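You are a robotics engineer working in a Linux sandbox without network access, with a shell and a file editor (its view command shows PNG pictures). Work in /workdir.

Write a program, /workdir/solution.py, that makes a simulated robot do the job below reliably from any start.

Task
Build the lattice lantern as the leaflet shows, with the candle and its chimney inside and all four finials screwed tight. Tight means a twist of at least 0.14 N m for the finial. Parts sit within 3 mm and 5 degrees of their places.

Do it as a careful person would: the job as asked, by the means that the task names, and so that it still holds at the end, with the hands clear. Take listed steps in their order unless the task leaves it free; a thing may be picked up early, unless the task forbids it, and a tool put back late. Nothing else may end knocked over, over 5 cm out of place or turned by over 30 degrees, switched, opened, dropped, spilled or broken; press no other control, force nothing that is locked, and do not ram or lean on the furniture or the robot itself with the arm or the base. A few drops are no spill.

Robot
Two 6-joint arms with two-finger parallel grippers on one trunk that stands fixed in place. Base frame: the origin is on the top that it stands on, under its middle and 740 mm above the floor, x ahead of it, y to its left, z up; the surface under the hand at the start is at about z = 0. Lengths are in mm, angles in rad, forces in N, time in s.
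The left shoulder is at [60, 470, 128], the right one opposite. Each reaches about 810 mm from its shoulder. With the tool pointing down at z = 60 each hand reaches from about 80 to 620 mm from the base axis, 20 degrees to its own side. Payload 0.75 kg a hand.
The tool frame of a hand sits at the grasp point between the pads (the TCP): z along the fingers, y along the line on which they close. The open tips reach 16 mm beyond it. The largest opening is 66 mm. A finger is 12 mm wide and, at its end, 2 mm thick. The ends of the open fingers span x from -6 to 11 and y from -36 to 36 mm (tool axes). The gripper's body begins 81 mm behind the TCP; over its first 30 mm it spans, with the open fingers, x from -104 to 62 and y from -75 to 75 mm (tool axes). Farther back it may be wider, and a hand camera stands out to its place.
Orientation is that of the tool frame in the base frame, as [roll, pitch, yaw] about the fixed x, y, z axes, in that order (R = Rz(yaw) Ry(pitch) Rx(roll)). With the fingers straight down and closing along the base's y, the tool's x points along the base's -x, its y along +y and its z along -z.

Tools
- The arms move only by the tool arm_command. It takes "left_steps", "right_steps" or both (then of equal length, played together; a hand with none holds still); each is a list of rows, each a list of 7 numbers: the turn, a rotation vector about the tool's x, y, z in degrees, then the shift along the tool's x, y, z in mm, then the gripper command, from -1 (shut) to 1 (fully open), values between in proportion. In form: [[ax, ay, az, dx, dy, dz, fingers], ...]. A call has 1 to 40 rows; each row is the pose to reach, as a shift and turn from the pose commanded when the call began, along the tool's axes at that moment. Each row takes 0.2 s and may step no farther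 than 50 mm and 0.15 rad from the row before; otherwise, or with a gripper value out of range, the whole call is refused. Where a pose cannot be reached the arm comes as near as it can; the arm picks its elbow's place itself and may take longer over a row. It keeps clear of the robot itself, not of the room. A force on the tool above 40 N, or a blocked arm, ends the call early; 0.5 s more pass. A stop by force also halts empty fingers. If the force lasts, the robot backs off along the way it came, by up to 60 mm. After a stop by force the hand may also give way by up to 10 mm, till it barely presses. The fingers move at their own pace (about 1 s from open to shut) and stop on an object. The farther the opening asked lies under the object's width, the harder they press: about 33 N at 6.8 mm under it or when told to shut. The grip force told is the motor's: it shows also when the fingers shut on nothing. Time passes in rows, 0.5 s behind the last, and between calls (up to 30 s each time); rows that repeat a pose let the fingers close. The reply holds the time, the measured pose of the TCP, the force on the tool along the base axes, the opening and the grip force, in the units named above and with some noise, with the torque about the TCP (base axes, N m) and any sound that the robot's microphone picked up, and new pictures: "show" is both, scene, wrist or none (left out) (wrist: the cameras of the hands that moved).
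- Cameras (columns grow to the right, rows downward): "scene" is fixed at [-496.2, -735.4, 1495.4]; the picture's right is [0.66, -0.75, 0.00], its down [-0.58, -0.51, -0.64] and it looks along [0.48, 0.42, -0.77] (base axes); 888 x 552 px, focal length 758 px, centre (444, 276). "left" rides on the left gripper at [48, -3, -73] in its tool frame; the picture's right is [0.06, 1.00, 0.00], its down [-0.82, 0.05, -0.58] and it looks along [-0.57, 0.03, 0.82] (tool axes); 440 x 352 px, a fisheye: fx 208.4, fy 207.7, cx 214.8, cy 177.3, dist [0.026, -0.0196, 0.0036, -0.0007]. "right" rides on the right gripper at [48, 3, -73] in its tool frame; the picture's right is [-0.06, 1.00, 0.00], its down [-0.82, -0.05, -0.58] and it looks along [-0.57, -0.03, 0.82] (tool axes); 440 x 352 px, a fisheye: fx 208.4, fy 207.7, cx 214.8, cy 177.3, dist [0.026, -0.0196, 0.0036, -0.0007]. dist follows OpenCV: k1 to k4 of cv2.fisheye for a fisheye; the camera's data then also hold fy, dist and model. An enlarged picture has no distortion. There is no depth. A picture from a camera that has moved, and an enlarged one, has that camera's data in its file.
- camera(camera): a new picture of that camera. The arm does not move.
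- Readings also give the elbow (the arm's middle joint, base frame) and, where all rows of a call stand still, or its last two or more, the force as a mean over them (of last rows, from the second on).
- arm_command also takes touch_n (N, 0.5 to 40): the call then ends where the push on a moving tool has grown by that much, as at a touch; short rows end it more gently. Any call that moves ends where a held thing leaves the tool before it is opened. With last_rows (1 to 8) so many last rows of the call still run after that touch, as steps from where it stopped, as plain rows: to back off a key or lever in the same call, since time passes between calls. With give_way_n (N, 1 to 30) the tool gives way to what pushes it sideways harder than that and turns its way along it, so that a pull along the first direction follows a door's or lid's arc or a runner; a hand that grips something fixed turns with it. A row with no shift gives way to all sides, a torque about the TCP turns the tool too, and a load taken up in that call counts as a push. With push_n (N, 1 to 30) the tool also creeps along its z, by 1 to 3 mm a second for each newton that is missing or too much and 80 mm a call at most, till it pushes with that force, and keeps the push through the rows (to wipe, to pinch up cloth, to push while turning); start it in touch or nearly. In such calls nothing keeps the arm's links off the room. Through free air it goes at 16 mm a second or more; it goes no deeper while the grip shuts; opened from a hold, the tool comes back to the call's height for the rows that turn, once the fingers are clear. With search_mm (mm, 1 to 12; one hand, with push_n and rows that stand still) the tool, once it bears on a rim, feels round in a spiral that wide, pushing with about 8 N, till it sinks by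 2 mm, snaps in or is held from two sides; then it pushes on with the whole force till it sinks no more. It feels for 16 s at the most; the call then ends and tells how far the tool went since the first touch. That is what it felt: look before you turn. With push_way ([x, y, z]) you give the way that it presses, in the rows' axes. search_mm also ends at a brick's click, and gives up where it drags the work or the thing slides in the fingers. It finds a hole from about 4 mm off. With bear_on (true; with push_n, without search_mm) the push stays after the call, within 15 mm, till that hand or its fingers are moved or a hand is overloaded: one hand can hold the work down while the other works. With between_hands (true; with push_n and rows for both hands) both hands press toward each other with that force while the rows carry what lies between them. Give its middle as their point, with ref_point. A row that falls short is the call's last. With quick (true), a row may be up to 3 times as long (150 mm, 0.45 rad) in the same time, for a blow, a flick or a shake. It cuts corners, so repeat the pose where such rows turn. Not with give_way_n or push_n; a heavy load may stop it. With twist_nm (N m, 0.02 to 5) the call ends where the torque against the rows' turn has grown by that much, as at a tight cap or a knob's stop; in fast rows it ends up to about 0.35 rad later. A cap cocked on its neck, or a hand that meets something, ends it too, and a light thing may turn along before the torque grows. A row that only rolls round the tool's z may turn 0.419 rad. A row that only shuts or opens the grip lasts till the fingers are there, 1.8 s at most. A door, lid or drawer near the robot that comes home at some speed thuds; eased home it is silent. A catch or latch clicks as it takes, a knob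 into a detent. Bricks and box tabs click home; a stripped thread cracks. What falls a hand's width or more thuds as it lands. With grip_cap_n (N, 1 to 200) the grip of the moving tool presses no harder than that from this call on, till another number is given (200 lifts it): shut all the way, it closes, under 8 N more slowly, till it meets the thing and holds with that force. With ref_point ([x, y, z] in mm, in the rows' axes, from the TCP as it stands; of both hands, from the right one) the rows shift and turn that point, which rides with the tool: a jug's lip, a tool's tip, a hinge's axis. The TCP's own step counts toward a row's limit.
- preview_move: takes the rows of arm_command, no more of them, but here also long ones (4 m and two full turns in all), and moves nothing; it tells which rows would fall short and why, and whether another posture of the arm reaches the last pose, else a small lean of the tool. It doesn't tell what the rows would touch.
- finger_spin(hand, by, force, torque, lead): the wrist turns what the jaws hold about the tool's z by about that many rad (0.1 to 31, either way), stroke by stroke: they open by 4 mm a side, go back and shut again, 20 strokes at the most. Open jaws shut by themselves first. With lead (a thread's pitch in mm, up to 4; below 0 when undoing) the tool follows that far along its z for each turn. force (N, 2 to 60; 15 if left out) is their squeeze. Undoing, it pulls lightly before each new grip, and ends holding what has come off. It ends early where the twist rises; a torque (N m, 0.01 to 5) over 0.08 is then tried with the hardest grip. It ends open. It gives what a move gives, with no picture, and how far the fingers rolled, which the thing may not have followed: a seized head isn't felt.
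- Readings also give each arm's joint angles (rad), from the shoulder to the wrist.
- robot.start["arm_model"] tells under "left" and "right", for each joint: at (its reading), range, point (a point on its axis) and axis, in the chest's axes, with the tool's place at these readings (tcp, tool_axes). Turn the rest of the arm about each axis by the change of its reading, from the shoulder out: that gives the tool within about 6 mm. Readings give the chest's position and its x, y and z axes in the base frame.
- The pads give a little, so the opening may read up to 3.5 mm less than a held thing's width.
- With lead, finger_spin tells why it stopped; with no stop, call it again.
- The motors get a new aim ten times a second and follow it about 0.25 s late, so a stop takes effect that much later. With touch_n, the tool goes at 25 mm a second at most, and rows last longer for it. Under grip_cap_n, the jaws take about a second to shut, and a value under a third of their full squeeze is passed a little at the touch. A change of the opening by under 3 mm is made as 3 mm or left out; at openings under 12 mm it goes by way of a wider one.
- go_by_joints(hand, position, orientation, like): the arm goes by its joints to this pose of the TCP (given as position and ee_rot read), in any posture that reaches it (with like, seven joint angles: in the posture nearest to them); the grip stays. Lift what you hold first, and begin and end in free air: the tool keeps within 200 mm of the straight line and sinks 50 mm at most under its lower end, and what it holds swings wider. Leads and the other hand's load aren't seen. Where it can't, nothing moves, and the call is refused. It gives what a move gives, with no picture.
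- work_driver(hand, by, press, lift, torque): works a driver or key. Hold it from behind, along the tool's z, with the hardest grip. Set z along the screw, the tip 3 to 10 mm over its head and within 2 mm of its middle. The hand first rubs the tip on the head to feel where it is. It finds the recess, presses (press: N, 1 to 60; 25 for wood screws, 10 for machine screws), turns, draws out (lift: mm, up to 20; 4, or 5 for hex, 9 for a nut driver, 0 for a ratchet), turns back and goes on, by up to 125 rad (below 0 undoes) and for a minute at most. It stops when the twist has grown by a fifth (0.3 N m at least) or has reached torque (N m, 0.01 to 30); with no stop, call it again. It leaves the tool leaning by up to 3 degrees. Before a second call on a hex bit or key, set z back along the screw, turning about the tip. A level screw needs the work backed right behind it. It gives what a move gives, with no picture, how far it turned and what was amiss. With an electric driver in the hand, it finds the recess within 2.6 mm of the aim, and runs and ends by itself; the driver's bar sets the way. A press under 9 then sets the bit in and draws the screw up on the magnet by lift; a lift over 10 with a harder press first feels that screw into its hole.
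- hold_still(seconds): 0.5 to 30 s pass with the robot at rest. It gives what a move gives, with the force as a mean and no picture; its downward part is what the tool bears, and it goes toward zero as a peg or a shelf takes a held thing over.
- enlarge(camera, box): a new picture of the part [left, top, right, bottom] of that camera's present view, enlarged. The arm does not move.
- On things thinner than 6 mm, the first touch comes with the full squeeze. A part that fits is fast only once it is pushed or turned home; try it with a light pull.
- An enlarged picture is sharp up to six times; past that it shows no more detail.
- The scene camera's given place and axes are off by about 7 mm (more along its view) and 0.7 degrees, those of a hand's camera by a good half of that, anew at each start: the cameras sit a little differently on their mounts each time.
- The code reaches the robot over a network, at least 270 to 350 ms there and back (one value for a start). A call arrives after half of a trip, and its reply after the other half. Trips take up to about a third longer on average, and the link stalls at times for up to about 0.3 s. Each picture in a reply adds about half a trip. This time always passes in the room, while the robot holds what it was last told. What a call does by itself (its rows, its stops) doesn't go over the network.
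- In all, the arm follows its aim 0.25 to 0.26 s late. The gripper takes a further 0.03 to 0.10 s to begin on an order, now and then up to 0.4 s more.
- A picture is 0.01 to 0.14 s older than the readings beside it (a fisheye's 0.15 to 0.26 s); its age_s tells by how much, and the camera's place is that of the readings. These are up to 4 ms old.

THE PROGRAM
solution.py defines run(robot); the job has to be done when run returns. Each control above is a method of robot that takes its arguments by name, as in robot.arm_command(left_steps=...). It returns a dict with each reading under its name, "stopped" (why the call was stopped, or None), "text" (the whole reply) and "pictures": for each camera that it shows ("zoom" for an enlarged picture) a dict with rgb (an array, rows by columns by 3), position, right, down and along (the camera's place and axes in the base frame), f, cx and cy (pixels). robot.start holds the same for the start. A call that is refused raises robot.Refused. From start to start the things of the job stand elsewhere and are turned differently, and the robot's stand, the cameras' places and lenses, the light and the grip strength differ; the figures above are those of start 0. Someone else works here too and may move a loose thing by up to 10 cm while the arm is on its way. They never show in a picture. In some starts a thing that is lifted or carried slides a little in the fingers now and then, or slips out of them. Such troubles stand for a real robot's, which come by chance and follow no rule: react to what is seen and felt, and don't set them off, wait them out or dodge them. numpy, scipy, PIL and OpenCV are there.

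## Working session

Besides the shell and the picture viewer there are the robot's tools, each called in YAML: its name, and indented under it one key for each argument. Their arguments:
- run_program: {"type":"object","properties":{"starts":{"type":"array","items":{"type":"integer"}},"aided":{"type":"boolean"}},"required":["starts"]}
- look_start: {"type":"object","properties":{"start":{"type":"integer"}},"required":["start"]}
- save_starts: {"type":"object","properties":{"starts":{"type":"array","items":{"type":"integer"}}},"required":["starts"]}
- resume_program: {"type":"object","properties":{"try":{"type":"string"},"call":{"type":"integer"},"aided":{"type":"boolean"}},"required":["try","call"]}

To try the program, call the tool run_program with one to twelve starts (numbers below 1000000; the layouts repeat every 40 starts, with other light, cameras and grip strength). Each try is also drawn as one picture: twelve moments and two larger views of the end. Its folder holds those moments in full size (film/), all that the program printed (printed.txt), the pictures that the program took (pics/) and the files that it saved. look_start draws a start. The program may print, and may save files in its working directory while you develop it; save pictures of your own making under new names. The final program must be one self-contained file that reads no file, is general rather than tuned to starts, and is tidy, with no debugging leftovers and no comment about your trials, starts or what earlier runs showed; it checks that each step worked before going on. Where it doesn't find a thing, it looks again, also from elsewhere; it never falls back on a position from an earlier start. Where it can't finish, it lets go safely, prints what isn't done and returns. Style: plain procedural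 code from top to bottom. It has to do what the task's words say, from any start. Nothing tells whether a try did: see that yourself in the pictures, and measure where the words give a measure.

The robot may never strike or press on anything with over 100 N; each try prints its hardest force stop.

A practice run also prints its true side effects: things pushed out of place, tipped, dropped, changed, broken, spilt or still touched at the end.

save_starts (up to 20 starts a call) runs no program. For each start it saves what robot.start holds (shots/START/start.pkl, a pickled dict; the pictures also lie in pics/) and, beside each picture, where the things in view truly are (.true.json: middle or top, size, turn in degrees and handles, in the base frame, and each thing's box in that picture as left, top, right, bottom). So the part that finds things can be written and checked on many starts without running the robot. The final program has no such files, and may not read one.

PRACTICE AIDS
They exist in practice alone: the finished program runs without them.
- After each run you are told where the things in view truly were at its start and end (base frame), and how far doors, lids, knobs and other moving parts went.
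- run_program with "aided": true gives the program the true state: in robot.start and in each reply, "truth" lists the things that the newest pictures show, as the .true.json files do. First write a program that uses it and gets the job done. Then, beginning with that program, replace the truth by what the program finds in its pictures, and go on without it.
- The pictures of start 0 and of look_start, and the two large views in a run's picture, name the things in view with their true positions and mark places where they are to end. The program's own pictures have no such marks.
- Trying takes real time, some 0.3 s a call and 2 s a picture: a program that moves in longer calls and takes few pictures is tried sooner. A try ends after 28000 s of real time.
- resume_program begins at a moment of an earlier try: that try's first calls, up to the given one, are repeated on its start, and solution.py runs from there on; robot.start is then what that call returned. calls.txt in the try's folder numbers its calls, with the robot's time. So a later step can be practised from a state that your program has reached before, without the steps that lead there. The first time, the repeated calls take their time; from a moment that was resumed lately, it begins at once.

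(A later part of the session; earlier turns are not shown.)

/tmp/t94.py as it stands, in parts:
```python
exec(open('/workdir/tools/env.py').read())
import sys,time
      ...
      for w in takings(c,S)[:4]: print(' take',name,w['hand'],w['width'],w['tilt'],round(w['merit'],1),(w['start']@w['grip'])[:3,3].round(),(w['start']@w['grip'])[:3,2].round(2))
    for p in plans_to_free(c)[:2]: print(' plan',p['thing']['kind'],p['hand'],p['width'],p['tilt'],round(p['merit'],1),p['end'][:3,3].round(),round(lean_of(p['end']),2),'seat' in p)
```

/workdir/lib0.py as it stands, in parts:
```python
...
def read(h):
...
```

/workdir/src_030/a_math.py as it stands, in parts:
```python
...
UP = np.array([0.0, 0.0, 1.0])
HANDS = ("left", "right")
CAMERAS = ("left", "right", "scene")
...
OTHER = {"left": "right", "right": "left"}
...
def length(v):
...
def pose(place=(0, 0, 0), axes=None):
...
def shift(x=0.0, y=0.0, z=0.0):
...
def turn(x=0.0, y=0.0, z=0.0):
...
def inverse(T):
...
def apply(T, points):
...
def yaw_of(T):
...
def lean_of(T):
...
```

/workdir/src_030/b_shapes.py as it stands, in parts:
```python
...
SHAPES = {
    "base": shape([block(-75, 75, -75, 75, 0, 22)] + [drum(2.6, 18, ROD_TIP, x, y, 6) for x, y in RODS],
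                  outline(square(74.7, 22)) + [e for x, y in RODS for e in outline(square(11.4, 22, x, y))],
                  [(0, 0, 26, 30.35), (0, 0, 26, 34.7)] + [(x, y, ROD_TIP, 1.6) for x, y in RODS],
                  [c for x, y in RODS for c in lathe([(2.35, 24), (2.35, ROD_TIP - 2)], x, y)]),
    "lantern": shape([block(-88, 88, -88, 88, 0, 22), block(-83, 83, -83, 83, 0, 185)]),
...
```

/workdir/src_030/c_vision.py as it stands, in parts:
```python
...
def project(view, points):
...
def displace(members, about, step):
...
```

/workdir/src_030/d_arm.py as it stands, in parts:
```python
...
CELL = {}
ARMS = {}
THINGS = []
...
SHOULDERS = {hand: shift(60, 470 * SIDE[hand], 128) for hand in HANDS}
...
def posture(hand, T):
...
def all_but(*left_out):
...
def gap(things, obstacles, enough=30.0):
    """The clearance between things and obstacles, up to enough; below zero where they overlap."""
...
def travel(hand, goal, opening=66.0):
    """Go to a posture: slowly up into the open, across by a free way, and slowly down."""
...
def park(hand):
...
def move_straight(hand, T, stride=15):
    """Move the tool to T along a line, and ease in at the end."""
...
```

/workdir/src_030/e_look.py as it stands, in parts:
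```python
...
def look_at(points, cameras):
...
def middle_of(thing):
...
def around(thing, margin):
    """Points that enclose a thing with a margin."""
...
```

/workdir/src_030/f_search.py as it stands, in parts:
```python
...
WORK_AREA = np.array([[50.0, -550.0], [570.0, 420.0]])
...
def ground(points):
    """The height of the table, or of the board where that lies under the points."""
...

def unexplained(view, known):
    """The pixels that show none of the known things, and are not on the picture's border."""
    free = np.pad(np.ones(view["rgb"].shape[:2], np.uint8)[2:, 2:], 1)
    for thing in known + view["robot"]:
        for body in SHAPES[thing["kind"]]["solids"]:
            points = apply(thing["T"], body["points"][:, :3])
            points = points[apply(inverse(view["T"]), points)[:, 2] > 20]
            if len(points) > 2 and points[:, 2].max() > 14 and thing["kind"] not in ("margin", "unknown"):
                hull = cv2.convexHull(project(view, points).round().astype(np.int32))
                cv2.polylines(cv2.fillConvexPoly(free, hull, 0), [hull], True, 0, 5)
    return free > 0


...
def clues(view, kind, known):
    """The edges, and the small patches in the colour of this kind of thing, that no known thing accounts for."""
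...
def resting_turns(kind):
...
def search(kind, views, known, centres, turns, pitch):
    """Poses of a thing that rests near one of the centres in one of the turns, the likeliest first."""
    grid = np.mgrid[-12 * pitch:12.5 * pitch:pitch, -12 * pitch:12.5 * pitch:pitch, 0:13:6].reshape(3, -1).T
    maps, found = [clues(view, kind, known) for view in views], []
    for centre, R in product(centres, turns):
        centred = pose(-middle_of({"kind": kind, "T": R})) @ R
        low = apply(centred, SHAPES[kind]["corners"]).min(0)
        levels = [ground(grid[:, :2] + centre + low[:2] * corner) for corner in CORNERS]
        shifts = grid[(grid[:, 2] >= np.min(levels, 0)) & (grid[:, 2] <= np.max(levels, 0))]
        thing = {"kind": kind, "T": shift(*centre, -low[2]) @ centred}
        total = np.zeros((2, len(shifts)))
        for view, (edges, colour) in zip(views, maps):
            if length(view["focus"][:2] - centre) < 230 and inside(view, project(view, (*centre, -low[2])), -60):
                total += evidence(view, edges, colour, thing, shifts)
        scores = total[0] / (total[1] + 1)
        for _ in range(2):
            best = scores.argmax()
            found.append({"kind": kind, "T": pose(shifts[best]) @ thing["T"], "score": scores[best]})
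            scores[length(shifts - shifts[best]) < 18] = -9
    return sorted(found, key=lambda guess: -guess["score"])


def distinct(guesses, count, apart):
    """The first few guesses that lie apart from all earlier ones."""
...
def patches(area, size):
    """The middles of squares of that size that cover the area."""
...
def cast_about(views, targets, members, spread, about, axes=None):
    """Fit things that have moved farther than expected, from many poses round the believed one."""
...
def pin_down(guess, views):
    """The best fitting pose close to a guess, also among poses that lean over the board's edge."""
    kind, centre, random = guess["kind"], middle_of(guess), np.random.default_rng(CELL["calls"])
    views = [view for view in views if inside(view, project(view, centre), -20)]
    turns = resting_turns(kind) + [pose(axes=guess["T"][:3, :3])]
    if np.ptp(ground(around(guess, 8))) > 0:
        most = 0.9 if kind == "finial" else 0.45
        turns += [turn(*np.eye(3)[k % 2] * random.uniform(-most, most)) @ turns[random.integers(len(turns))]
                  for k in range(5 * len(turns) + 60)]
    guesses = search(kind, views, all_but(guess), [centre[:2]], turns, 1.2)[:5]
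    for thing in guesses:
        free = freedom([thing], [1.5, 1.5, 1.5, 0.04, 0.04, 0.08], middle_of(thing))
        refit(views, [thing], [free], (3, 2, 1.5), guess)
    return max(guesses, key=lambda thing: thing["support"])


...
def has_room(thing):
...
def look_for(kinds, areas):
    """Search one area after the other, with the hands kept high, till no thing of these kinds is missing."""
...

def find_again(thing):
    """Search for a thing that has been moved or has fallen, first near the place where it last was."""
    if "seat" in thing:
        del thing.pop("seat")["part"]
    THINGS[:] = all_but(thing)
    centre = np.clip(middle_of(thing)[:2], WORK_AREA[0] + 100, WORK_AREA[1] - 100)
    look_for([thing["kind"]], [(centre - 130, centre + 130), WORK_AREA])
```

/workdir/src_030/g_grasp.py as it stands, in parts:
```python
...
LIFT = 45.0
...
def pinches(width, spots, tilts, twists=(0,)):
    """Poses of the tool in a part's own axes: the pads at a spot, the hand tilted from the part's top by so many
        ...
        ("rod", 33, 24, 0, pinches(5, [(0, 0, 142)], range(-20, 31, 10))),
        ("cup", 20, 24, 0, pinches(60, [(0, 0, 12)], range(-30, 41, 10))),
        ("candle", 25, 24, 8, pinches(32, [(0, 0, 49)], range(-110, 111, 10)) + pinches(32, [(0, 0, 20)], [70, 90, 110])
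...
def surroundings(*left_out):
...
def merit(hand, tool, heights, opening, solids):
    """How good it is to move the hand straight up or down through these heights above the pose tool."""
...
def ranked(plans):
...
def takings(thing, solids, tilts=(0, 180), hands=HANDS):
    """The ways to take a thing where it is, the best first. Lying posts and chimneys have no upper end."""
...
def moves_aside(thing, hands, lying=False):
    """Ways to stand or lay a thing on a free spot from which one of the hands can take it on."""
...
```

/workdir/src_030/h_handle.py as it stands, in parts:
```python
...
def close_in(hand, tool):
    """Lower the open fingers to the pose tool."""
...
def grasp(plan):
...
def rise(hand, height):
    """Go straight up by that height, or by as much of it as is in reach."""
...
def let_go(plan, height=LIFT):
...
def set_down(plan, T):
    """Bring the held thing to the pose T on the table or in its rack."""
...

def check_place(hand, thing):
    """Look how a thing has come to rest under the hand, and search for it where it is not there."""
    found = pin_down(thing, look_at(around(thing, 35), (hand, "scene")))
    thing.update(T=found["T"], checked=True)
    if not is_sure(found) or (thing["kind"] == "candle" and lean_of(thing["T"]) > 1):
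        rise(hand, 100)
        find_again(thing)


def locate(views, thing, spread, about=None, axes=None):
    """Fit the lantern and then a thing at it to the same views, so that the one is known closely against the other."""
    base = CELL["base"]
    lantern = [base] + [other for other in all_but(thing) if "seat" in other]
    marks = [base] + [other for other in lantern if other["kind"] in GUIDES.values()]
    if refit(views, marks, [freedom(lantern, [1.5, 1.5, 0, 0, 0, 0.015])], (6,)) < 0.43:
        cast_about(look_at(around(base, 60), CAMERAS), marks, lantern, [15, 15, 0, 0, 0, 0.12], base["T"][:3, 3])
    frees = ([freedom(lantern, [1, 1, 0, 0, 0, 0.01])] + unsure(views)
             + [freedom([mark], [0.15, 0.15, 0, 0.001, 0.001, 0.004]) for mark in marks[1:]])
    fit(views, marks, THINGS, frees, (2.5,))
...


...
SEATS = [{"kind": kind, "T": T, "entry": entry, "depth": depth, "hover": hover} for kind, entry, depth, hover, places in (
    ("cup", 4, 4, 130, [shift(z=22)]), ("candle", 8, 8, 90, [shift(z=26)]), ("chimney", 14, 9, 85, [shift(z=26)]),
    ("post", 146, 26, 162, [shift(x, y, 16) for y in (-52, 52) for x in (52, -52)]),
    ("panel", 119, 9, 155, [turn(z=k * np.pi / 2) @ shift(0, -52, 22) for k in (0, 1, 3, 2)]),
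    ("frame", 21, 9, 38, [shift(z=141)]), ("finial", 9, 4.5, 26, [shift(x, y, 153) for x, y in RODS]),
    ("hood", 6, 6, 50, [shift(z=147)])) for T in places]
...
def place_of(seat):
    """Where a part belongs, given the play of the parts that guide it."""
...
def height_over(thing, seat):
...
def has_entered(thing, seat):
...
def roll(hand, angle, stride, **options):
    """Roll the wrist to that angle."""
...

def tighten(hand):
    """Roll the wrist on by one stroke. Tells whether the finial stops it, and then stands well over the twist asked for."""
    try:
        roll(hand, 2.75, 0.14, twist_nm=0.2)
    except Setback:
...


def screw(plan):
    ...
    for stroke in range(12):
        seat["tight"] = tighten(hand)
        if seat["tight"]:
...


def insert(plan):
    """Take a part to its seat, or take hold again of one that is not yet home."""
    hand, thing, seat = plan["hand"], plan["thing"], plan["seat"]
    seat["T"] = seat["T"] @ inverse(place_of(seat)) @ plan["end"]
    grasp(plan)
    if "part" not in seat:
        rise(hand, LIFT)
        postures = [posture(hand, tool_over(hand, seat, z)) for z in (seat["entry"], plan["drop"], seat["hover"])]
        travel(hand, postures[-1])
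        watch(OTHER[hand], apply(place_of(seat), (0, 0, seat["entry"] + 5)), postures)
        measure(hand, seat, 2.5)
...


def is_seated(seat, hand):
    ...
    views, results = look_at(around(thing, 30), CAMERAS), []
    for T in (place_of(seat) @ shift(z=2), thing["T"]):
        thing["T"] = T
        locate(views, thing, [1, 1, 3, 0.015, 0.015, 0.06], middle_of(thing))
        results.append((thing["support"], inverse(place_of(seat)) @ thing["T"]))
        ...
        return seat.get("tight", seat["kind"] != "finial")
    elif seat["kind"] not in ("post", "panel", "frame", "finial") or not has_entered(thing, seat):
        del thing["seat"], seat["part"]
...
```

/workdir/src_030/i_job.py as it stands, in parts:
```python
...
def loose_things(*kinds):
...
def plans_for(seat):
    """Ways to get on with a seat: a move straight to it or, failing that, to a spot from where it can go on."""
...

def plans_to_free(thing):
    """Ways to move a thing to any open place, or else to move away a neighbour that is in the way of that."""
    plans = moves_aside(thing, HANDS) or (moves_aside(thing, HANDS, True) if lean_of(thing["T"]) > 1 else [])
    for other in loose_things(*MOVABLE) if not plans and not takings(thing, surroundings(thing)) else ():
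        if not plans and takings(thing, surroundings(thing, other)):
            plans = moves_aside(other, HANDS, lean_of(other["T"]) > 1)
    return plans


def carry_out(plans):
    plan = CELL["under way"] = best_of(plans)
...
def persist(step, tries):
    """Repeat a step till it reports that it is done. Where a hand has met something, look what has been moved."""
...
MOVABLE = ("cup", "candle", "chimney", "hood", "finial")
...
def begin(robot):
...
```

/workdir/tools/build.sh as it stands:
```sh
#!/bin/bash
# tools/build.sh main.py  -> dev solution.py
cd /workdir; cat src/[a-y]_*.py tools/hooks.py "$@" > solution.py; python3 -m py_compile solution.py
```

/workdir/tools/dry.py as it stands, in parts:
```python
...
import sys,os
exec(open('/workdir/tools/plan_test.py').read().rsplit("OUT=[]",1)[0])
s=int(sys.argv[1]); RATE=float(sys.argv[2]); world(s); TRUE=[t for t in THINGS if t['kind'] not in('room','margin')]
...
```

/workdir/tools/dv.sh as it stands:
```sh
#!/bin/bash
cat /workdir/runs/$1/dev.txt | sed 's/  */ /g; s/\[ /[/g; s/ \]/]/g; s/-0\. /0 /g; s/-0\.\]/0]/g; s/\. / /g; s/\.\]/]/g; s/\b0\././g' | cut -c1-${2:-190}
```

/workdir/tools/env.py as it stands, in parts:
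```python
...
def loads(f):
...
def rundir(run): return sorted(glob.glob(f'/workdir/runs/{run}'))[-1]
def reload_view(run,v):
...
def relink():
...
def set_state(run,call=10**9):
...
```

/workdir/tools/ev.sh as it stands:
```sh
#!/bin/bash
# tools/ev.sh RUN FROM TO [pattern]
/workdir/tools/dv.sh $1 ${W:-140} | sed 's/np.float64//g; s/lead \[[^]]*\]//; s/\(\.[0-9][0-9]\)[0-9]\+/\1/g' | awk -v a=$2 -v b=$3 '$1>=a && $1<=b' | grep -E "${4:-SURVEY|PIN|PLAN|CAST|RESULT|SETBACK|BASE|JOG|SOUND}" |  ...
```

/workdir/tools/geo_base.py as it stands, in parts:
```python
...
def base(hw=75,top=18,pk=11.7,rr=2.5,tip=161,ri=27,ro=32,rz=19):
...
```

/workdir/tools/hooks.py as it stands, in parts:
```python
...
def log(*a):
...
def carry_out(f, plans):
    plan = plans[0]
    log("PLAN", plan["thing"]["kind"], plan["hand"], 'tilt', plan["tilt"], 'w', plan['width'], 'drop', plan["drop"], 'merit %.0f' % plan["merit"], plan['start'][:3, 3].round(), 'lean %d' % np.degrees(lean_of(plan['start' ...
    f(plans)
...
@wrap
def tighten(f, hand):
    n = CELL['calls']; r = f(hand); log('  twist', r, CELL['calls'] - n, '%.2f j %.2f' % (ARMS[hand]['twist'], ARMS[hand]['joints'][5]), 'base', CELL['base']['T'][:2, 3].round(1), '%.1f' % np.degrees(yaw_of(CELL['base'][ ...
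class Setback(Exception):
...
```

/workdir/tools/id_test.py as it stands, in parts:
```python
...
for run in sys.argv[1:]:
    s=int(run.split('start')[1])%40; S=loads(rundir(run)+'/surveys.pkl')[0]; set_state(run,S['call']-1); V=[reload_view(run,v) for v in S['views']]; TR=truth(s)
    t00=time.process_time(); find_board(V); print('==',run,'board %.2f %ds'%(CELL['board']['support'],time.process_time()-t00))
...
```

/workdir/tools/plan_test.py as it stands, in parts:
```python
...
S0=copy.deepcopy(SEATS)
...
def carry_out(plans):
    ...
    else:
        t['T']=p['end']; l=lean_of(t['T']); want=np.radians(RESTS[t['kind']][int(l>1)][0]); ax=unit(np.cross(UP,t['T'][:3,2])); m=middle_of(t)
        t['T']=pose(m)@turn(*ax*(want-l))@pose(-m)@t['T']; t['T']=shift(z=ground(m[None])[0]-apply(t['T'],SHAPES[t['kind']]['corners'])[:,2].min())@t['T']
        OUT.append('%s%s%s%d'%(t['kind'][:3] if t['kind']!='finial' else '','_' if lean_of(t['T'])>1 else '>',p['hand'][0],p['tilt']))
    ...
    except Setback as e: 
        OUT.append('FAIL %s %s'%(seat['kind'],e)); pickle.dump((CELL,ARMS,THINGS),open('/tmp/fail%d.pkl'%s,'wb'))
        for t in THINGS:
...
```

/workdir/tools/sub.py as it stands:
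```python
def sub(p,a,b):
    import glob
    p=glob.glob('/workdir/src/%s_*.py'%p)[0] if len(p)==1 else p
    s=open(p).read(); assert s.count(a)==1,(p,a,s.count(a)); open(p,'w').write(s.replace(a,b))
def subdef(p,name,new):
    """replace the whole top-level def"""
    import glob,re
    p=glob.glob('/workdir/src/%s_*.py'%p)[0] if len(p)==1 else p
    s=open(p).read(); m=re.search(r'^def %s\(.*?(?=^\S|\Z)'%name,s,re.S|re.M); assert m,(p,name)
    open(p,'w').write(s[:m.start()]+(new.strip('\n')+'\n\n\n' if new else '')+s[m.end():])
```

View /tmp/m.png

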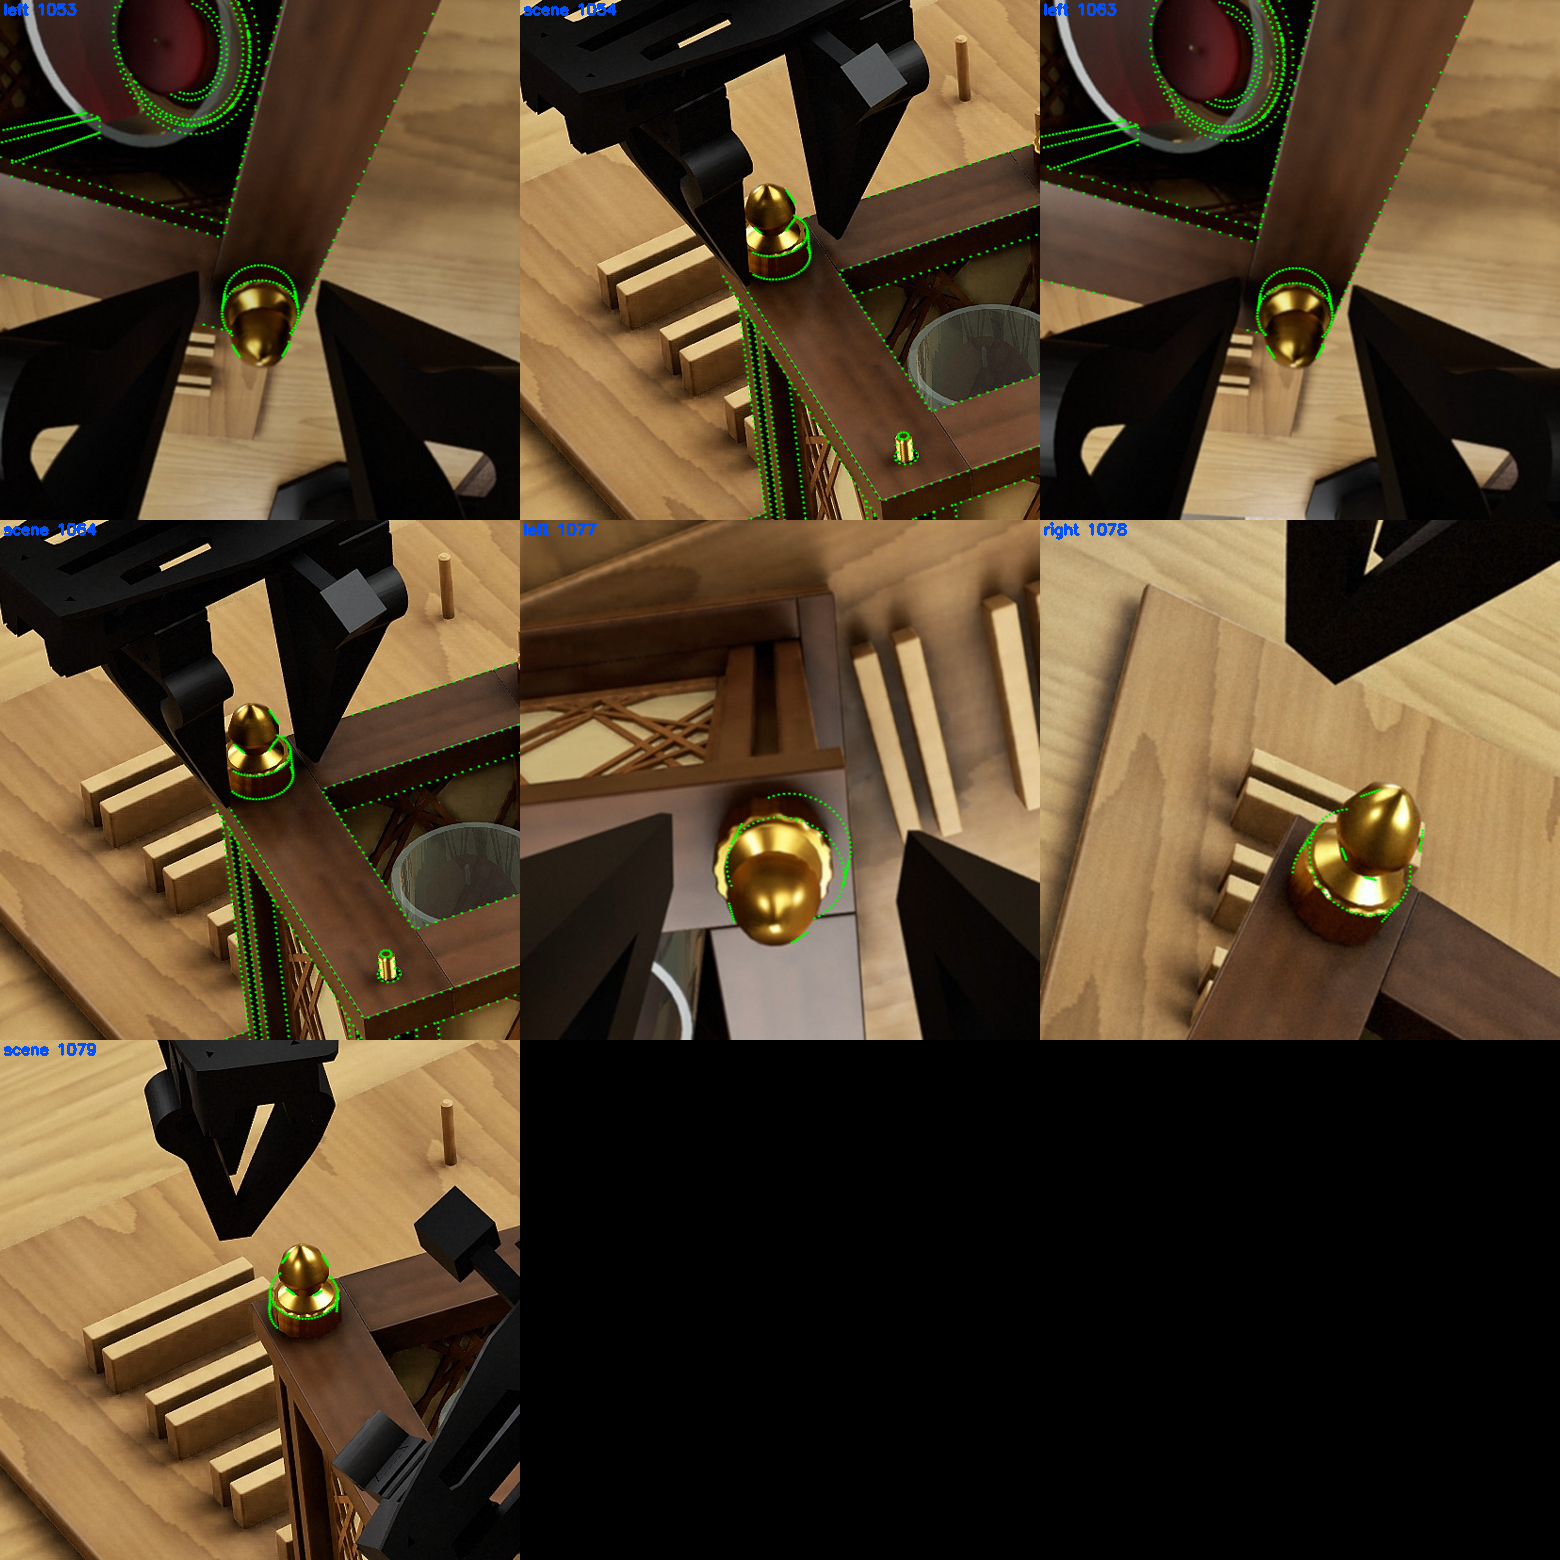

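```bash
cd /workdir && cat > /tmp/e.py <<'E'
exec(open('tools/sub.py').read())
# slow last strokes
sub('h','def tighten(hand):','def tighten(hand, stride):')
sub('h','roll(hand, 2.75, 0.14, twist_nm=0.2)','roll(hand, 2.75, stride, twist_nm=0.18)')
sub('h','seat["tight"] = tighten(hand)','seat["tight"] = tighten(hand, 0.14 if height_over(finial, seat) > 1.5 else 0.047)')
sub('tools/hooks.py','def tighten(f, hand):\n    n = CELL[\'calls\']; r = f(hand); log(\'  twist\', r,','def tighten(f, hand, stride):\n    n = CELL[\'calls\']; r = f(hand, stride); log(\'  twist\', r, stride,')
# a seated thing goes along with the lantern
sub('h','''        cast_about(look_at(around(base, 60), CAMERAS), marks, lantern, [15, 15, 0, 0, 0, 0.12], base["T"][:3, 3])
''','''        whole = lantern + [thing] if "seat" in thing else lantern
        cast_about(look_at(around(base, 60), CAMERAS), marks, whole, [15, 15, 0, 0, 0, 0.12], base["T"][:3, 3])
''')
sub('h','''    for T in (place_of(seat) @ shift(z=2), thing["T"]):
        thing["T"] = T
''','''    for offset in (shift(z=2), inverse(place_of(seat)) @ thing["T"]):
        thing["T"] = place_of(seat) @ offset
''')
sub('h','''"frame", "finial") or not has_entered(thing, seat):''','''"frame", "finial") or not (has_entered(thing, seat) or "tight" in seat):''')
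# nudging
sub('g','''        ("cup", 20, 24, 0,''','''        ("free spot", 0, 24, 0, pinches(0, [(0, 0, 6)], range(-40, 41, 20))),
        ("cup", 20, 24, 0,''')
s=open('src/g_grasp.py').read().rstrip('\n')+'''


def nudges(thing):
    """Ways to push a thing that cannot be pinched where it lies to a place where it can."""
    solids, everything, found = surroundings(thing), surroundings(), []
    corners, middle = apply(thing["T"], SHAPES[thing["kind"]]["corners"]), middle_of(thing) * (1, 1, 0)
    for distance in (22, 45, 75):
        for way in [turn(z=k * np.pi / 6)[:3, 0] for k in range(12)] if not found else ():
            track = [dict(thing, T=pose(gone * way) @ thing["T"]) for gone in np.linspace(0, distance, 6)]
            if gap(track, solids[0]) < gap([thing], solids[0], 0) - 2 or not (onward := takings(track[-1], solids)):
                continue
            for run_up, height in product((13, 24), corners[:, 2].min() + np.array([9, 15])):
                spot = middle + (((corners - middle) @ way).min() - run_up) * way + height * UP
                for plan in takings({"kind": "free spot", "T": pose(spot)}, everything):
                    path = [pose(gone * way) @ plan["start"] for gone in np.linspace(0, distance + run_up - 7, 5)]
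                    worth = min(merit(plan["hand"], T @ plan["grip"], (0, LIFT), 14, solids) for T in path)
                    found.append(dict(plan, thing=thing, merit=worth + onward[0]["merit"] - 0.3 * (run_up + height),
                                      end=path[-1], pushed=track[-1]["T"]))
    return ranked(found)


'''
open('src/g_grasp.py','w').write(s)
sub('h','def check_place(','''def nudge(plan):
    hand, tool = plan["hand"], plan["start"] @ plan["grip"]
    park(OTHER[hand])
    travel(hand, posture(hand, shift(z=LIFT) @ tool), 13.0)
    close_in(hand, tool)
    move_straight(hand, plan["end"] @ plan["grip"], 3)
    plan["thing"]["T"] = plan["pushed"]


def check_place(''')
sub('i','''        insert(plan)
    else:
        grasp(plan)
        rise(plan["hand"], LIFT)
        set_down(plan, plan["end"])
        let_go(plan)
''','''        insert(plan)
    elif "pushed" in plan:
        nudge(plan)
        let_go(plan)
    else:
        grasp(plan)
        rise(plan["hand"], LIFT)
        set_down(plan, plan["end"])
        let_go(plan)
''')
subdef('i','plans_to_free','''
def plans_to_free(thing):
    """Ways to move a thing to any open place; else to move away a neighbour that hinders that; else to push it free."""
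    if takings(thing, surroundings(thing)):
        return moves_aside(thing, HANDS) or (moves_aside(thing, HANDS, True) if lean_of(thing["T"]) > 1 else [])
    for other in loose_things(*MOVABLE):
        if takings(thing, surroundings(thing, other)) and (plans := moves_aside(other, HANDS, lean_of(other["T"]) > 1)):
            return plans
    return nudges(thing)
''')
sub('tools/hooks.py','plan["drop"]','plan.get("drop", "NUDGE")')
# things on top of the lantern
sub('f','def unexplained(','''def is_over_lantern(spots):
    return "board" in CELL and np.abs((spots - CELL["base"]["T"][:2, 3]) @ CELL["base"]["T"][:2, :2]).max() < 70


def lantern_top():
    """The height at which a thing lands that falls onto the lantern, as far as that is built."""
    seated = [thing["kind"] for thing in THINGS if "seat" in thing]
    return CELL["base"]["T"][2, 3] + (153 if "frame" in seated else 141 if seated.count("panel") == 4 else 22)


def unexplained(''')
sub('f','''    maps, found = [clues(view, kind, known) for view in views], []
''','''    aloft = is_over_lantern(centres)
    known = [thing for thing in known if not aloft or thing["kind"] == kind]
    maps, found = [clues(view, kind, known) for view in views], []
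''')
sub('f','''        shifts = grid[(grid[:, 2] >= np.min(levels, 0)) & (grid[:, 2] <= np.max(levels, 0))]
        thing = {"kind": kind, "T": shift(*centre, -low[2]) @ centred}
''','''        shifts = grid[aloft | (grid[:, 2] >= np.min(levels, 0)) & (grid[:, 2] <= np.max(levels, 0))]
        middle = (*centre, (lantern_top() if aloft else 0) - low[2])
        thing = {"kind": kind, "T": pose(middle) @ centred}
''')
sub('f','project(view, (*centre, -low[2])), -60)','project(view, middle), -60)')
sub('f','''also among poses that lean over the board's edge."""''','''also among poses that lean over an edge."""''')
sub('f','''    if np.ptp(ground(around(guess, 8))) > 0:''','''    if np.ptp(ground(around(guess, 8))) > 0 or is_over_lantern(centre[:2]):''')
sub('f','''    look_for([thing["kind"]], [(centre - 130, centre + 130), WORK_AREA])''','''    lantern = CELL["base"]["T"][:2, 3]
    look_for([thing["kind"]], [(centre - 130, centre + 130), (lantern - 70, lantern + 70), WORK_AREA])''')
sub('f','''first near the place where it last was."""''','''first near its last place, then on the lantern, then everywhere."""''')
E
python3 /tmp/e.py; grep -n "edges \*= free" src/f_search.py
cat > /tmp/t114.py <<'E'
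exec(open('/workdir/tools/env.py').read())
import time
run='030_start114'; print(set_state(run,715)); relink()
THINGS[:]=[t for t in THINGS if t['kind']!='frame']
for h in HANDS: ARMS[h]['held']=None
S=[s for s in loads(rundir(run)+'/surveys.pkl') if s['call']==737][0]
V=[reload_view(run,v) for v in S['views']]; print([(v['camera'],v['focus'].round()) for v in V])
c=CELL['base']['T'][:2,3]
for kind in ('frame','finial','hood'):
  for vs in (V,V[:2]):
    for v in V: v['maps']={}
    t=time.time(); G=distinct(search(kind,vs,THINGS,patches((c-70,c+70),100),resting_turns(kind),4),3,22)
    for g in G:
        p=pin_down(g,vs); print(kind,len(vs),middle_of(g).round(),round(g['score'],2),middle_of(p).round(),np.degrees([yaw_of(p['T']),lean_of(p['T'])]).round(),round(p['support'],2),has_room(p))
        if kind=='frame' and g is G[0]: best=p
THINGS.append(best)
for p in plans_for(SEATS[11])[:2]: print(p['hand'],p['tilt'],p['merit'],'seat' in p)
E
python3 /tmp/t114.py; time python3 /tmp/t94.py
```

```text
68:    edges *= free
(710, 'setback')
[('scene', array([284.,   3.,  30.])), ('right', array([219., -62.,  40.])), ('right', array([349., -62.,  40.])), ('left', array([219.,  68.,  40.])), ('left', array([349.,  68.,  40.]))]
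frame 5 [304.  39. 159.] 0.26 [302.  40. 159.] [-8.  1.] 0.71 True
frame 5 [332.  35. 159.] 0.17 [331.  35. 159.] [-8.  1.] 0.42 True
frame 5 [274.  43. 159.] 0.13 [272.  44. 159.] [-8.  1.] 0.41 False
frame 2 [304.  39. 159.] 0.22 [302.  39. 159.] [-8.  1.] 0.81 True
frame 2 [296.   5. 159.] 0.12 [284.  12. 171.] [-9.  1.] 0.36 False
frame 2 [274.  43. 159.] 0.12 [288.  46. 171.] [-9.  1.] 0.58 False
finial 5 [280.  75. 169.] 0.15 [288.  90.  21.] [ 71. 102.] 0.12 True
finial 5 [332.  51. 163.] 0.15 [317.  38. 164.] [-99. 140.] 0.25 True
finial 5 [206.  27. 171.] 0.15 [212.  40.  17.] [-175.   56.] 0.21 False
finial 2 [206.  35. 171.] 0.22 [193.  20.  17.] [-93. 120.] 0.29 False
finial 2 [296.  47. 171.] 0.22 [288.  48. 177.] [-99. 140.] 0.4 True
finial 2 [312.  31. 163.] 0.19 [303.  40. 164.] [-100.  140.] 0.39 True
hood 5 [300.  11. 184.] 0.1 [302.  12. 180.] [-7.  3.] 0.29 True
hood 5 [304.  67. 184.] 0.08 [307.  65. 182.] [-10.   5.] 0.28 False
hood 5 [270.   5. 184.] 0.08 [269.   7. 187.] [-9.  2.] 0.22 True
hood 2 [276.  75. 190.] 0.12 [274.  85.  38.] [1. 0.] 0.1 False
hood 2 [270.  43. 190.] 0.11 [275.  48. 203.] [13. 19.] 0.22 True
hood 2 [266.  11. 190.] 0.11 [271.  23. 192.] [-8.  1.] 0.23 True
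left 0 -13.314923396236424 True
left 0 -13.864445828223744 True
(133, 'take_stock')
[192.  74.  10.] [ 0.26  0.94 -0.21] base [371.17 -40.52] -0.13770451516251336 board [348.69 -40.06] in way True
 plan finial left 0 40 -12.3 [191.  73.  15.] 0.0 False
 plan finial left 0 -40 -12.9 [191.  73.  15.] 0.0 False
(216, 'draw_near')
[192.  74.  10.] [ 0.26  0.94 -0.21] base [286.68   4.06] 1.0623163409149052 board [348.69 -40.06] in way True
 plan finial left 0 20 -35.7 [191.  73.  15.] 0.0 False
 plan finial left 0 40 -37.6 [191.  73.  15.] 0.0 False
(1226, 'seat15')
[192.  74.  10.] [ 0.26  0.94 -0.21] base [283.26  10.22] -2.6125326439333034 board [348.69 -40.06] in way True
 plan finial left 0 40 -52.0 [191.  73.  15.] 0.0 False
real	0m27.966s
user	0m27.812s
sys	0m0.063s
```

```bash
cd /workdir && cat > /tmp/e.py <<'E'
exec(open('tools/sub.py').read())
subdef('f','find_again','''
def find_again(thing):
    """Search for a thing that has been moved or has fallen: near its last place and on the lantern, then everywhere."""
    if "seat" in thing:
        del thing.pop("seat")["part"]
    THINGS[:] = all_but(thing)
    last, lantern = np.clip(middle_of(thing)[:2], WORK_AREA[0] + 100, WORK_AREA[1] - 100), CELL["base"]["T"][:2, 3]
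    areas = [(last - 130, last + 130), (lantern - 70, lantern + 70)]
    look_for([thing["kind"]], (areas if length(last - lantern) > 100 else areas[::-1]) + [WORK_AREA])
''')
sub('tools/plan_test.py',"    else:\n        t['T']=p['end'];","    elif 'pushed' in p: t['T']=p['pushed']; OUT.append('NUDGE '+t['kind'])\n    else:\n        t['T']=p['end'];")
sub('tools/plan_test.py',"OUT=[]\n","""world0=world
def world(s):
    if isinstance(s,int): return world0(s)
    run,seed=s; n=[x[0] for x in loads(rundir(run)+'/states.pkl') if x[1]=='take_stock'][0]; set_state(run,n); SEATS[:]=copy.deepcopy(S0); rnd=np.random.default_rng(seed+n)
    CELL['calls']+=seed
    for t in THINGS:
        if t['kind'] in MOVABLE: displace([t],middle_of(t),rnd.normal(size=6)*(1,1,.3,0,0,.05))
    if seed>=100:  # someone moves a thing
        t=rnd.choice(loose_things('frame',*MOVABLE)); T=t['T']
        for _ in range(200):
            d=rnd.uniform(40,100)*turn(z=rnd.uniform(-4,4))[:3,0]; t['T']=pose(d)@T; g=ground(around(t,3))
            t['T']=shift(z=g[0]-apply(t['T'],SHAPES[t['kind']]['corners'])[:,2].min())@t['T']
            if np.ptp(g)==0 and gap([t],surroundings(t)[1])>12 and gap([t],surroundings(t)[0])>-1 and min(length((t['T']-SHOULDERS[h])[:2,3]) for h in HANDS)<540: print('  moved',t['kind'],middle_of(t).round(),end=' '); break
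        else: t['T']=T
OUT=[]
""")
sub('tools/plan_test.py',"open('/tmp/fail%d.pkl'%s,'wb')","open('/tmp/fail%s.pkl'%(s if isinstance(s,int) else '%s_%d'%s),'wb')")
E
python3 /tmp/e.py
cat > /tmp/m_nudge.py <<'E'
def run(robot):
    begin(robot)
    try:
        persist(get_bearings, 3); persist(take_stock, 3)
        for thing in loose_things("finial", "candle"):
            def step():
                if any(thing is t for t in THINGS) and (plans := nudges(thing)):
                    log('BEFORE', thing['kind'], middle_of(thing).round(), thing['T'][:3, 2], 'aim', middle_of(dict(thing, T=plans[0]['pushed'])).round())
                    carry_out(plans)
                    log('AFTER', middle_of(thing).round(), thing['T'][:3, 2], len(takings(thing, surroundings(thing))))
                return True
            persist(step, 2)
        persist(withdraw, 2)
    except BaseException: log(traceback.format_exc()); print(traceback.format_exc()[-200:])
E
tools/build.sh /tmp/m_nudge.py
```

```text
(no output)
```

run_program:
  starts: [14,36]

```text
start 14: the program ran to its end; ended at 724 s after 210 calls; force stops 0; side effects: none; picture: runs/031_start14/film.png
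truly, at the start (base frame, mm): grooved post middle [430.0, 275.0, 75.0], turned -90.0 degrees; lattice panel middle [290.0, 245.0, 71.0], turned 0.0 degrees; grooved post middle [430.0, 220.0, 75.0], turned -90.0 degrees; lattice panel middle [290.0, 200.0, 71.0], turned 0.0 degrees; grooved post middle [430.0, 165.0, 75.0], turned -90.0 degrees; lattice panel middle [290.0, 155.0, 71.0], turned 0.0 degrees; grooved post middle [430.0, 110.0, 75.0], turned -90.0 degrees; lattice panel middle [290.0, 110.0, 71.0], turned 0.0 degrees; candle cup middle [270.0, -190.0, 21.0], turned -90.0 degrees; pillar candle middle [229.0, -254.0, 42.0], turned -69.0 degrees; chimney middle [232.0, -398.0, 65.0], turned 101.0 degrees; top frame middle [410.0, -220.0, 18.0], turned -90.0 degrees; copper hood middle [448.0, -357.0, 38.0], turned 57.0 degrees; finial middle [290.0, -258.0, 21.0], turned -48.0 degrees; finial middle [221.0, -81.0, 21.0], turned -147.0 degrees; finial middle [195.0, 74.0, 9.0], turned 138.0 degrees
truly, at the end (base frame, mm): grooved post middle [430.0, 275.0, 75.0], turned -90.0 degrees; lattice panel middle [290.0, 245.0, 71.0], turned 0.0 degrees; grooved post middle [430.0, 220.0, 75.0], turned -90.0 degrees; lattice panel middle [290.0, 200.0, 71.0], turned 0.0 degrees; grooved post middle [430.0, 165.0, 75.0], turned -90.0 degrees; lattice panel middle [290.0, 155.0, 71.0], turned 0.0 degrees; grooved post middle [430.0, 110.0, 75.0], turned -90.0 degrees; lattice panel middle [290.0, 110.0, 71.0], turned 0.0 degrees; candle cup middle [270.0, -190.0, 21.0], turned -90.0 degrees; pillar candle middle [240.0, -271.0, 42.0], turned -64.0 degrees; chimney middle [232.0, -398.0, 65.0], turned 101.0 degrees; top frame middle [410.0, -220.0, 18.0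], turned -90.0 degrees; copper hood middle [448.0, -357.0, 38.0], turned 57.0 degrees; finial middle [294.0, -267.0, 21.0], turned 30.0 degrees; finial middle [230.0, -95.0, 21.0], turned -122.0 degrees; finial middle [193.0, 67.0, 9.0], turned 134.0 degrees

start 36: the program ran to its end; ended at 784 s after 234 calls; force stops 0; side effects: none; picture: runs/031_start36/film.png
truly, at the start (base frame, mm): grooved post middle [380.0, 325.0, 75.0], turned -90.0 degrees; lattice panel middle [240.0, 295.0, 71.0], turned 0.0 degrees; grooved post middle [380.0, 270.0, 75.0], turned -90.0 degrees; lattice panel middle [240.0, 250.0, 71.0], turned 0.0 degrees; grooved post middle [380.0, 215.0, 75.0], turned -90.0 degrees; lattice panel middle [240.0, 205.0, 71.0], turned 0.0 degrees; grooved post middle [380.0, 160.0, 75.0], turned -90.0 degrees; lattice panel middle [240.0, 160.0, 71.0], turned 0.0 degrees; candle cup middle [220.0, -140.0, 21.0], turned -90.0 degrees; pillar candle middle [113.0, -276.0, 16.0], turned 89.0 degrees; chimney middle [188.0, -352.0, 65.0], turned 146.0 degrees; top frame middle [360.0, -170.0, 18.0], turned -90.0 degrees; copper hood middle [312.0, -377.0, 36.0], turned 96.0 degrees; finial middle [136.0, -201.0, 9.0], turned -162.0 degrees; finial middle [461.0, 142.0, 13.0], turned -1.0 degrees; finial middle [164.0, -11.0, 21.0], turned 95.0 degrees
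truly, at the end (base frame, mm): grooved post middle [380.0, 325.0, 75.0], turned -90.0 degrees; lattice panel middle [240.0, 295.0, 71.0], turned 0.0 degrees; grooved post middle [380.0, 270.0, 75.0], turned -90.0 degrees; lattice panel middle [240.0, 250.0, 71.0], turned 0.0 degrees; grooved post middle [380.0, 215.0, 75.0], turned -90.0 degrees; lattice panel middle [240.0, 205.0, 71.0], turned 0.0 degrees; grooved post middle [380.0, 160.0, 75.0], turned -90.0 degrees; lattice panel middle [240.0, 160.0, 71.0], turned 0.0 degrees; candle cup middle [220.0, -140.0, 21.0], turned -90.0 degrees; pillar candle middle [116.0, -254.0, 16.0], turned 90.0 degrees; chimney middle [188.0, -352.0, 65.0], turned 146.0 degrees; top frame middle [360.0, -170.0, 18.0], turned -90.0 degrees; copper hood middle [312.0, -377.0, 36.0], turned 96.0 degrees; finial middle [126.0, -204.0, 9.0], turned -170.0 degrees; finial middle [476.0, 126.0, 9.0], turned 26.0 degrees; finial middle [136.0, -14.0, 15.0], turned 169.0 degrees
```

```bash
cd /workdir; for r in 14 36; do tools/ev.sh 031_start$r 125 400 "BEFORE|AFTER|PLAN|PIN|SETB|SURV|move_" | cut -c1-120; done
```

```text
125 PIN finial [243 26 21] by [0 0 -1] lean 101 sc .54 s .57
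125 PIN finial [217 -81 21] by [1 1 -1] lean 101 sc .43 s .47
131 PIN finial [217 -81 21] by [0 0 0] lean 102 sc .49 s .54
131 BEFORE candle [224 -254 41] [.01 0 1] aim [235 -273 41]
131 PLAN candle right tilt 20 w 0 drop NUDGE merit -10 [210 -229 20] lean 0 [224 -253 20]
133 move_ -> [-.4 -.3 -.6 0 0 -.2] z 44.3  Fz 6
134 move_ -> [-.6 -.4 -.5 -.3 .2 .1] z 27.3  Fz 5
136 move_ -> [-.2 -1.5 -1.1 -.2 .2 -.2] z 26.8  Fz -3
139 move_ -> [.1 -2.3 -1 -.5 0 .1] z 72.8  Fz -8
141 PIN candle [235 -271 40] by [0 2 -1] lean 0 sc .74 s .75
141 AFTER [235 -271 40] [0 -.01 1] 19
141 BEFORE finial [285 -258 21] [-.36 -.91 -.2] aim [274 -277 21]
141 PLAN finial right tilt 20 w 0 drop NUDGE merit -31 [301 -232 26] lean 0 [287 -256 26]
144 move_ -> [.1 -1.5 .2 -.1 .2 .1] z 50.1  Fz 6
146 move_ -> [-.2 -.3 .2 -.1 .1 -.2] z 33.1  Fz 5
147 move_ -> [-.4 -.4 -.3 -.3 .2 -.2] z 32.6  Fz -2
150 move_ -> [-1.9 -1.1 -1.8 -.4 .6 -.1] z 79.2  Fz -8
152 PIN finial [289 -268 21] by [15 9 0] lean 101 sc .51 s .54
152 AFTER [289 -268 21] [.82 -.54 -.2] 17
152 BEFORE finial [191 74 9] [.26 .95 -.2] aim [180 55 9]
152 PLAN finial left tilt -40 w 0 drop NUDGE merit -13 [205 97 15] lean 0 [191 73 15]
157 move_ -> [1.4 1.5 .8 0 -.1 -.1] z 37.8  Fz 4
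160 move_ -> [-.8 .8 .9 .3 .2 .1] z 20.7  Fz 5
164 move_ -> [-.1 .2 -.3 0 -.1 -.1] z 20.9  Fz 1
167 move_ -> [.7 1.4 .7 .1 -.3 -.1] z 65.0  Fz -8
169 PIN finial [187 56 11] by [6 1 2] lean 140 sc .54 s .34
170 move_ -> [-.2 .9 .3 .2 0 .1] z 164.8  Fz -7
181 SURVEY [57 -74 317 186]
181 PIN finial [189 66 10] by [2 7 0] lean 105 sc .46 s .42
187 PIN finial [189 67 9] by [1 1 -1] lean 101 sc .51 s .58
187 AFTER [187 56 11] [.53 .35 -.77] 10
187 BEFORE finial [243 26 21] [.6 .78 -.19] aim [232 7 21]
187 PLAN finial left tilt 20 w 0 drop NUDGE merit -14 [257 50 20] lean 0 [243 26 20]
189 move_ -> [-.4 -.4 .5 -.1 .2 -.2] z 43.8  Fz 5
190 move_ -> [-.6 -.1 .5 -.1 .2 0] z 26.8  Fz 5
191 move_ -> [.6 -.1 1 .3 -.2 .1] z 25.3  Fz 0
194 move_ -> [.1 .6 .2 .3 0 .1] z 70.0  Fz -8
196 PIN finial [233 17 22] by [1 10 1] lean 103 sc .55 s .58
196 AFTER [233 17 22] [.61 .76 -.23] 39
196 BEFORE finial [217 -81 21] [-.84 .5 -.21] aim [228 -100 21]
196 PLAN finial left tilt -20 w 0 drop NUDGE merit -13 [204 -59 21] lean 0 [218 -83 21]
198 move_ -> [1.9 .3 1.5 0 -.3 -.2] z 43.1  Fz 5
200 move_ -> [-.6 -.9 1.3 -.2 -.1 -.1] z 26.2  Fz 5
204 move_ -> [.4 -.3 1 .1 -.3 .2] z 25.5  Fz 0
207 move_ -> [-.8 -.5 0 0 .3 0] z 70.5  Fz -9
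209 PIN finial [226 -95 20] by [-2 5 -1] lean 100 sc .55 s .49
209 AFTER [226 -95 20] [-.97 .17 -.18] 35
128 PIN finial [132 -201 9] by [0 0 -1] lean 101 sc .49 s .60
128 PIN finial [215 89 21] by [-1 1 0] lean 102 sc .51 s .57
135 PIN finial [214 90 21] by [0 0 0] lean 101 sc .57 s .56
135 BEFORE candle [109 -276 16] [-1 .01 .01] aim [120 -257 16]
135 PLAN candle right tilt -20 w 0 drop NUDGE merit -10 [88 -312 8] lean 0 [102 -288 8]
138 move_ -> [-.5 -1.6 -.5 -.2 .1 .1] z 32.8  Fz 6
140 move_ -> [-.3 -1.1 1 -.4 0 .2] z 14.3  Fz 6
142 move_ -> [.2 -3 -.7 -.4 .2 -.1] z 15.1  Fz 0
145 move_ -> [-.1 -2.3 -1.5 -.6 .1 .2] z 61.4  Fz -8
147 PIN candle [113 -254 16] by [-7 3 1] lean 90 sc .63 s .60
148 move_ -> [1.5 -2.2 -1.6 -.6 -.1 -.3] z 163.0  Fz -8
158 SURVEY [20 -384 280 -124]
158 PIN candle [113 -254 16] by [-1 0 0] lean 91 sc .70 s .67
163 PIN candle [113 -254 16] by [0 0 0] lean 90 sc .74 s .58
163 AFTER [113 -254 16] [-1 .01 -.02] 68
163 BEFORE finial [457 141 13] [.32 -.4 -.86] aim [468 122 13]
163 PLAN finial left tilt 40 w 0 drop NUDGE merit -17 [442 167 15] lean 0 [456 143 15]
166 move_ -> [-2.6 .8 -1.9 .3 .3 .3] z 40.8  Fz 6
168 move_ -> [-.3 .3 1.7 -.1 .2 0] z 20.2  Fz 5
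169 move_ -> [-1.4 -.3 .4 .1 .2 0] z 20.5  Fz 1
172 move_ -> [-2.1 .6 -.2 -.2 .2 -.3] z 65.3  Fz -7
174 PIN finial [472 125 9] by [4 3 -4] lean 103 sc .67 s .56
174 AFTER [472 125 9] [.53 -.82 -.23] 3
174 BEFORE finial [160 -12 22] [.84 .51 -.2] aim [149 -31 22]
174 PLAN finial right tilt 0 w 0 drop NUDGE merit -13 [173 11 21] lean 0 [159 -13 21]
177 move_ -> [-.8 .4 2.6 .2 -.1 -.2] z 42.2  Fz 4
178 move_ -> [-.4 .9 3.5 .4 -.1 -.2] z 24.3  Fz 3
182 move_ -> [-.8 -1 -1.2 .1 0 0] z 28.0  Fz -1
185 move_ -> [0 -.4 -2.3 -.3 .2 -.1] z 75.3  Fz -7
187 PIN finial [134 -15 16] by [-15 16 -5] lean 12 sc .52 s .37
188 move_ -> [.3 -.1 -4 -.6 .1 0] z 179.2  Fz -7
199 SURVEY [20 -145 280 115]
199 PIN finial [132 -14 15] by [-2 1 0] lean 1 sc .52 s .51
206 PIN finial [132 -14 14] by [0 0 0] lean 0 sc .57 s .57
206 AFTER [134 -15 16] [.22 .02 .98] 5
206 BEFORE finial [132 -201 9] [-.39 .9 -.2] aim [110 -201 9]
206 PLAN finial right tilt 0 w 0 drop NUDGE merit -12 [161 -201 14] lean 0 [133 -201 14]
209 move_ -> [-1.5 .7 -.1 -.1 .3 -.1] z 38.5  Fz 5
211 move_ -> [.9 -1.1 .1 -.1 -.1 0] z 21.2  Fz 4
214 move_ -> [-.2 -.6 -1.3 -.4 -.1 0] z 21.7  Fz -2
217 move_ -> [.7 -.8 -2.1 -.5 0 -.1] z 69.0  Fz -9
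219 PIN finial [122 -204 10] by [12 -4 1] lean 101 sc .58 s .65
219 AFTER [122 -204 10] [-.1 .98 -.19] 29
219 BEFORE finial [214 90 21] [.5 .84 -.2] aim [203 71 21]
219 PLAN finial left tilt -40 w 0 drop NUDGE merit -20 [228 114 20] lean 0 [214 89 20]
222 move_ -> [.8 .6 1.5 .3 -.1 -.1] z 42.9  Fz 5
223 move_ -> [.3 1.2 .1 .3 -.2 -.1] z 27.3  Fz 5
227 move_ -> [1 .3 .3 .2 -.3 0] z 26.1  Fz 1
230 move_ -> [-.4 1.9 -1.2 0 0 .1] z 72.3  Fz -8
232 PIN finial [204 78 21] by [1 7 -1] lean 101 sc .57 s .57
232 AFTER [204 78 21] [.68 .71 -.21] 18
```

```bash
cd /workdir && R="[os.path.basename(d) for d in sorted(glob.glob('runs/02[89]_*')+glob.glob('runs/030_*'))]"; (python3 tools/plan_test.py "[(r,1) for r in $R]" > /tmp/p1.txt 2>&1 &  python3 tools/plan_test.py "[(r,100) for r in $R]" > /tmp/p2.txt 2>&1; wait); echo done
```

```text
Still running in the background as job /tmp/bash_jobs.1000/3663cba25986 (pid 7652).
```

```bash
sleep 120; wc -l /tmp/p1.txt /tmp/p2.txt; grep -hE "FAIL|NUDGE|Error|Trace" /tmp/p1.txt /tmp/p2.txt | cut -c1-330
```

```text
  36 /tmp/p1.txt
  36 /tmp/p2.txt
  72 total
('028_start46', 1) 49s _l70 P P [283   2] FAIL chimney none [  94. -508.   24.] ax[ 0.73 -0.68  0.03] []
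('030_start94', 1) 45s NUDGE finial _l100 >r60 _l100 P P P [281   1] >l60 >l60 >r60
  moved candle [ 242. -286.   42.] ('028_start46', 100) 52s _r-100 P P [283   2] FAIL chimney none [  95. -511.   25.] ax[ 0.69 -0.72  0.03] []
  moved finial [ 97. 113.  10.] ('029_start62', 100) 40s chi>l10 NUDGE finial P P [283   3] can(-18,70,0) pan(-35,-70,20) _l100 >l70 >l60 _r130 _r-130 >r60 >r60
  moved chimney [ 246. -479.   53.] ('030_start94', 100) 45s NUDGE finial _l100 >r60 _r100 P P P [281   1] >l60 >r-60 >r60
```

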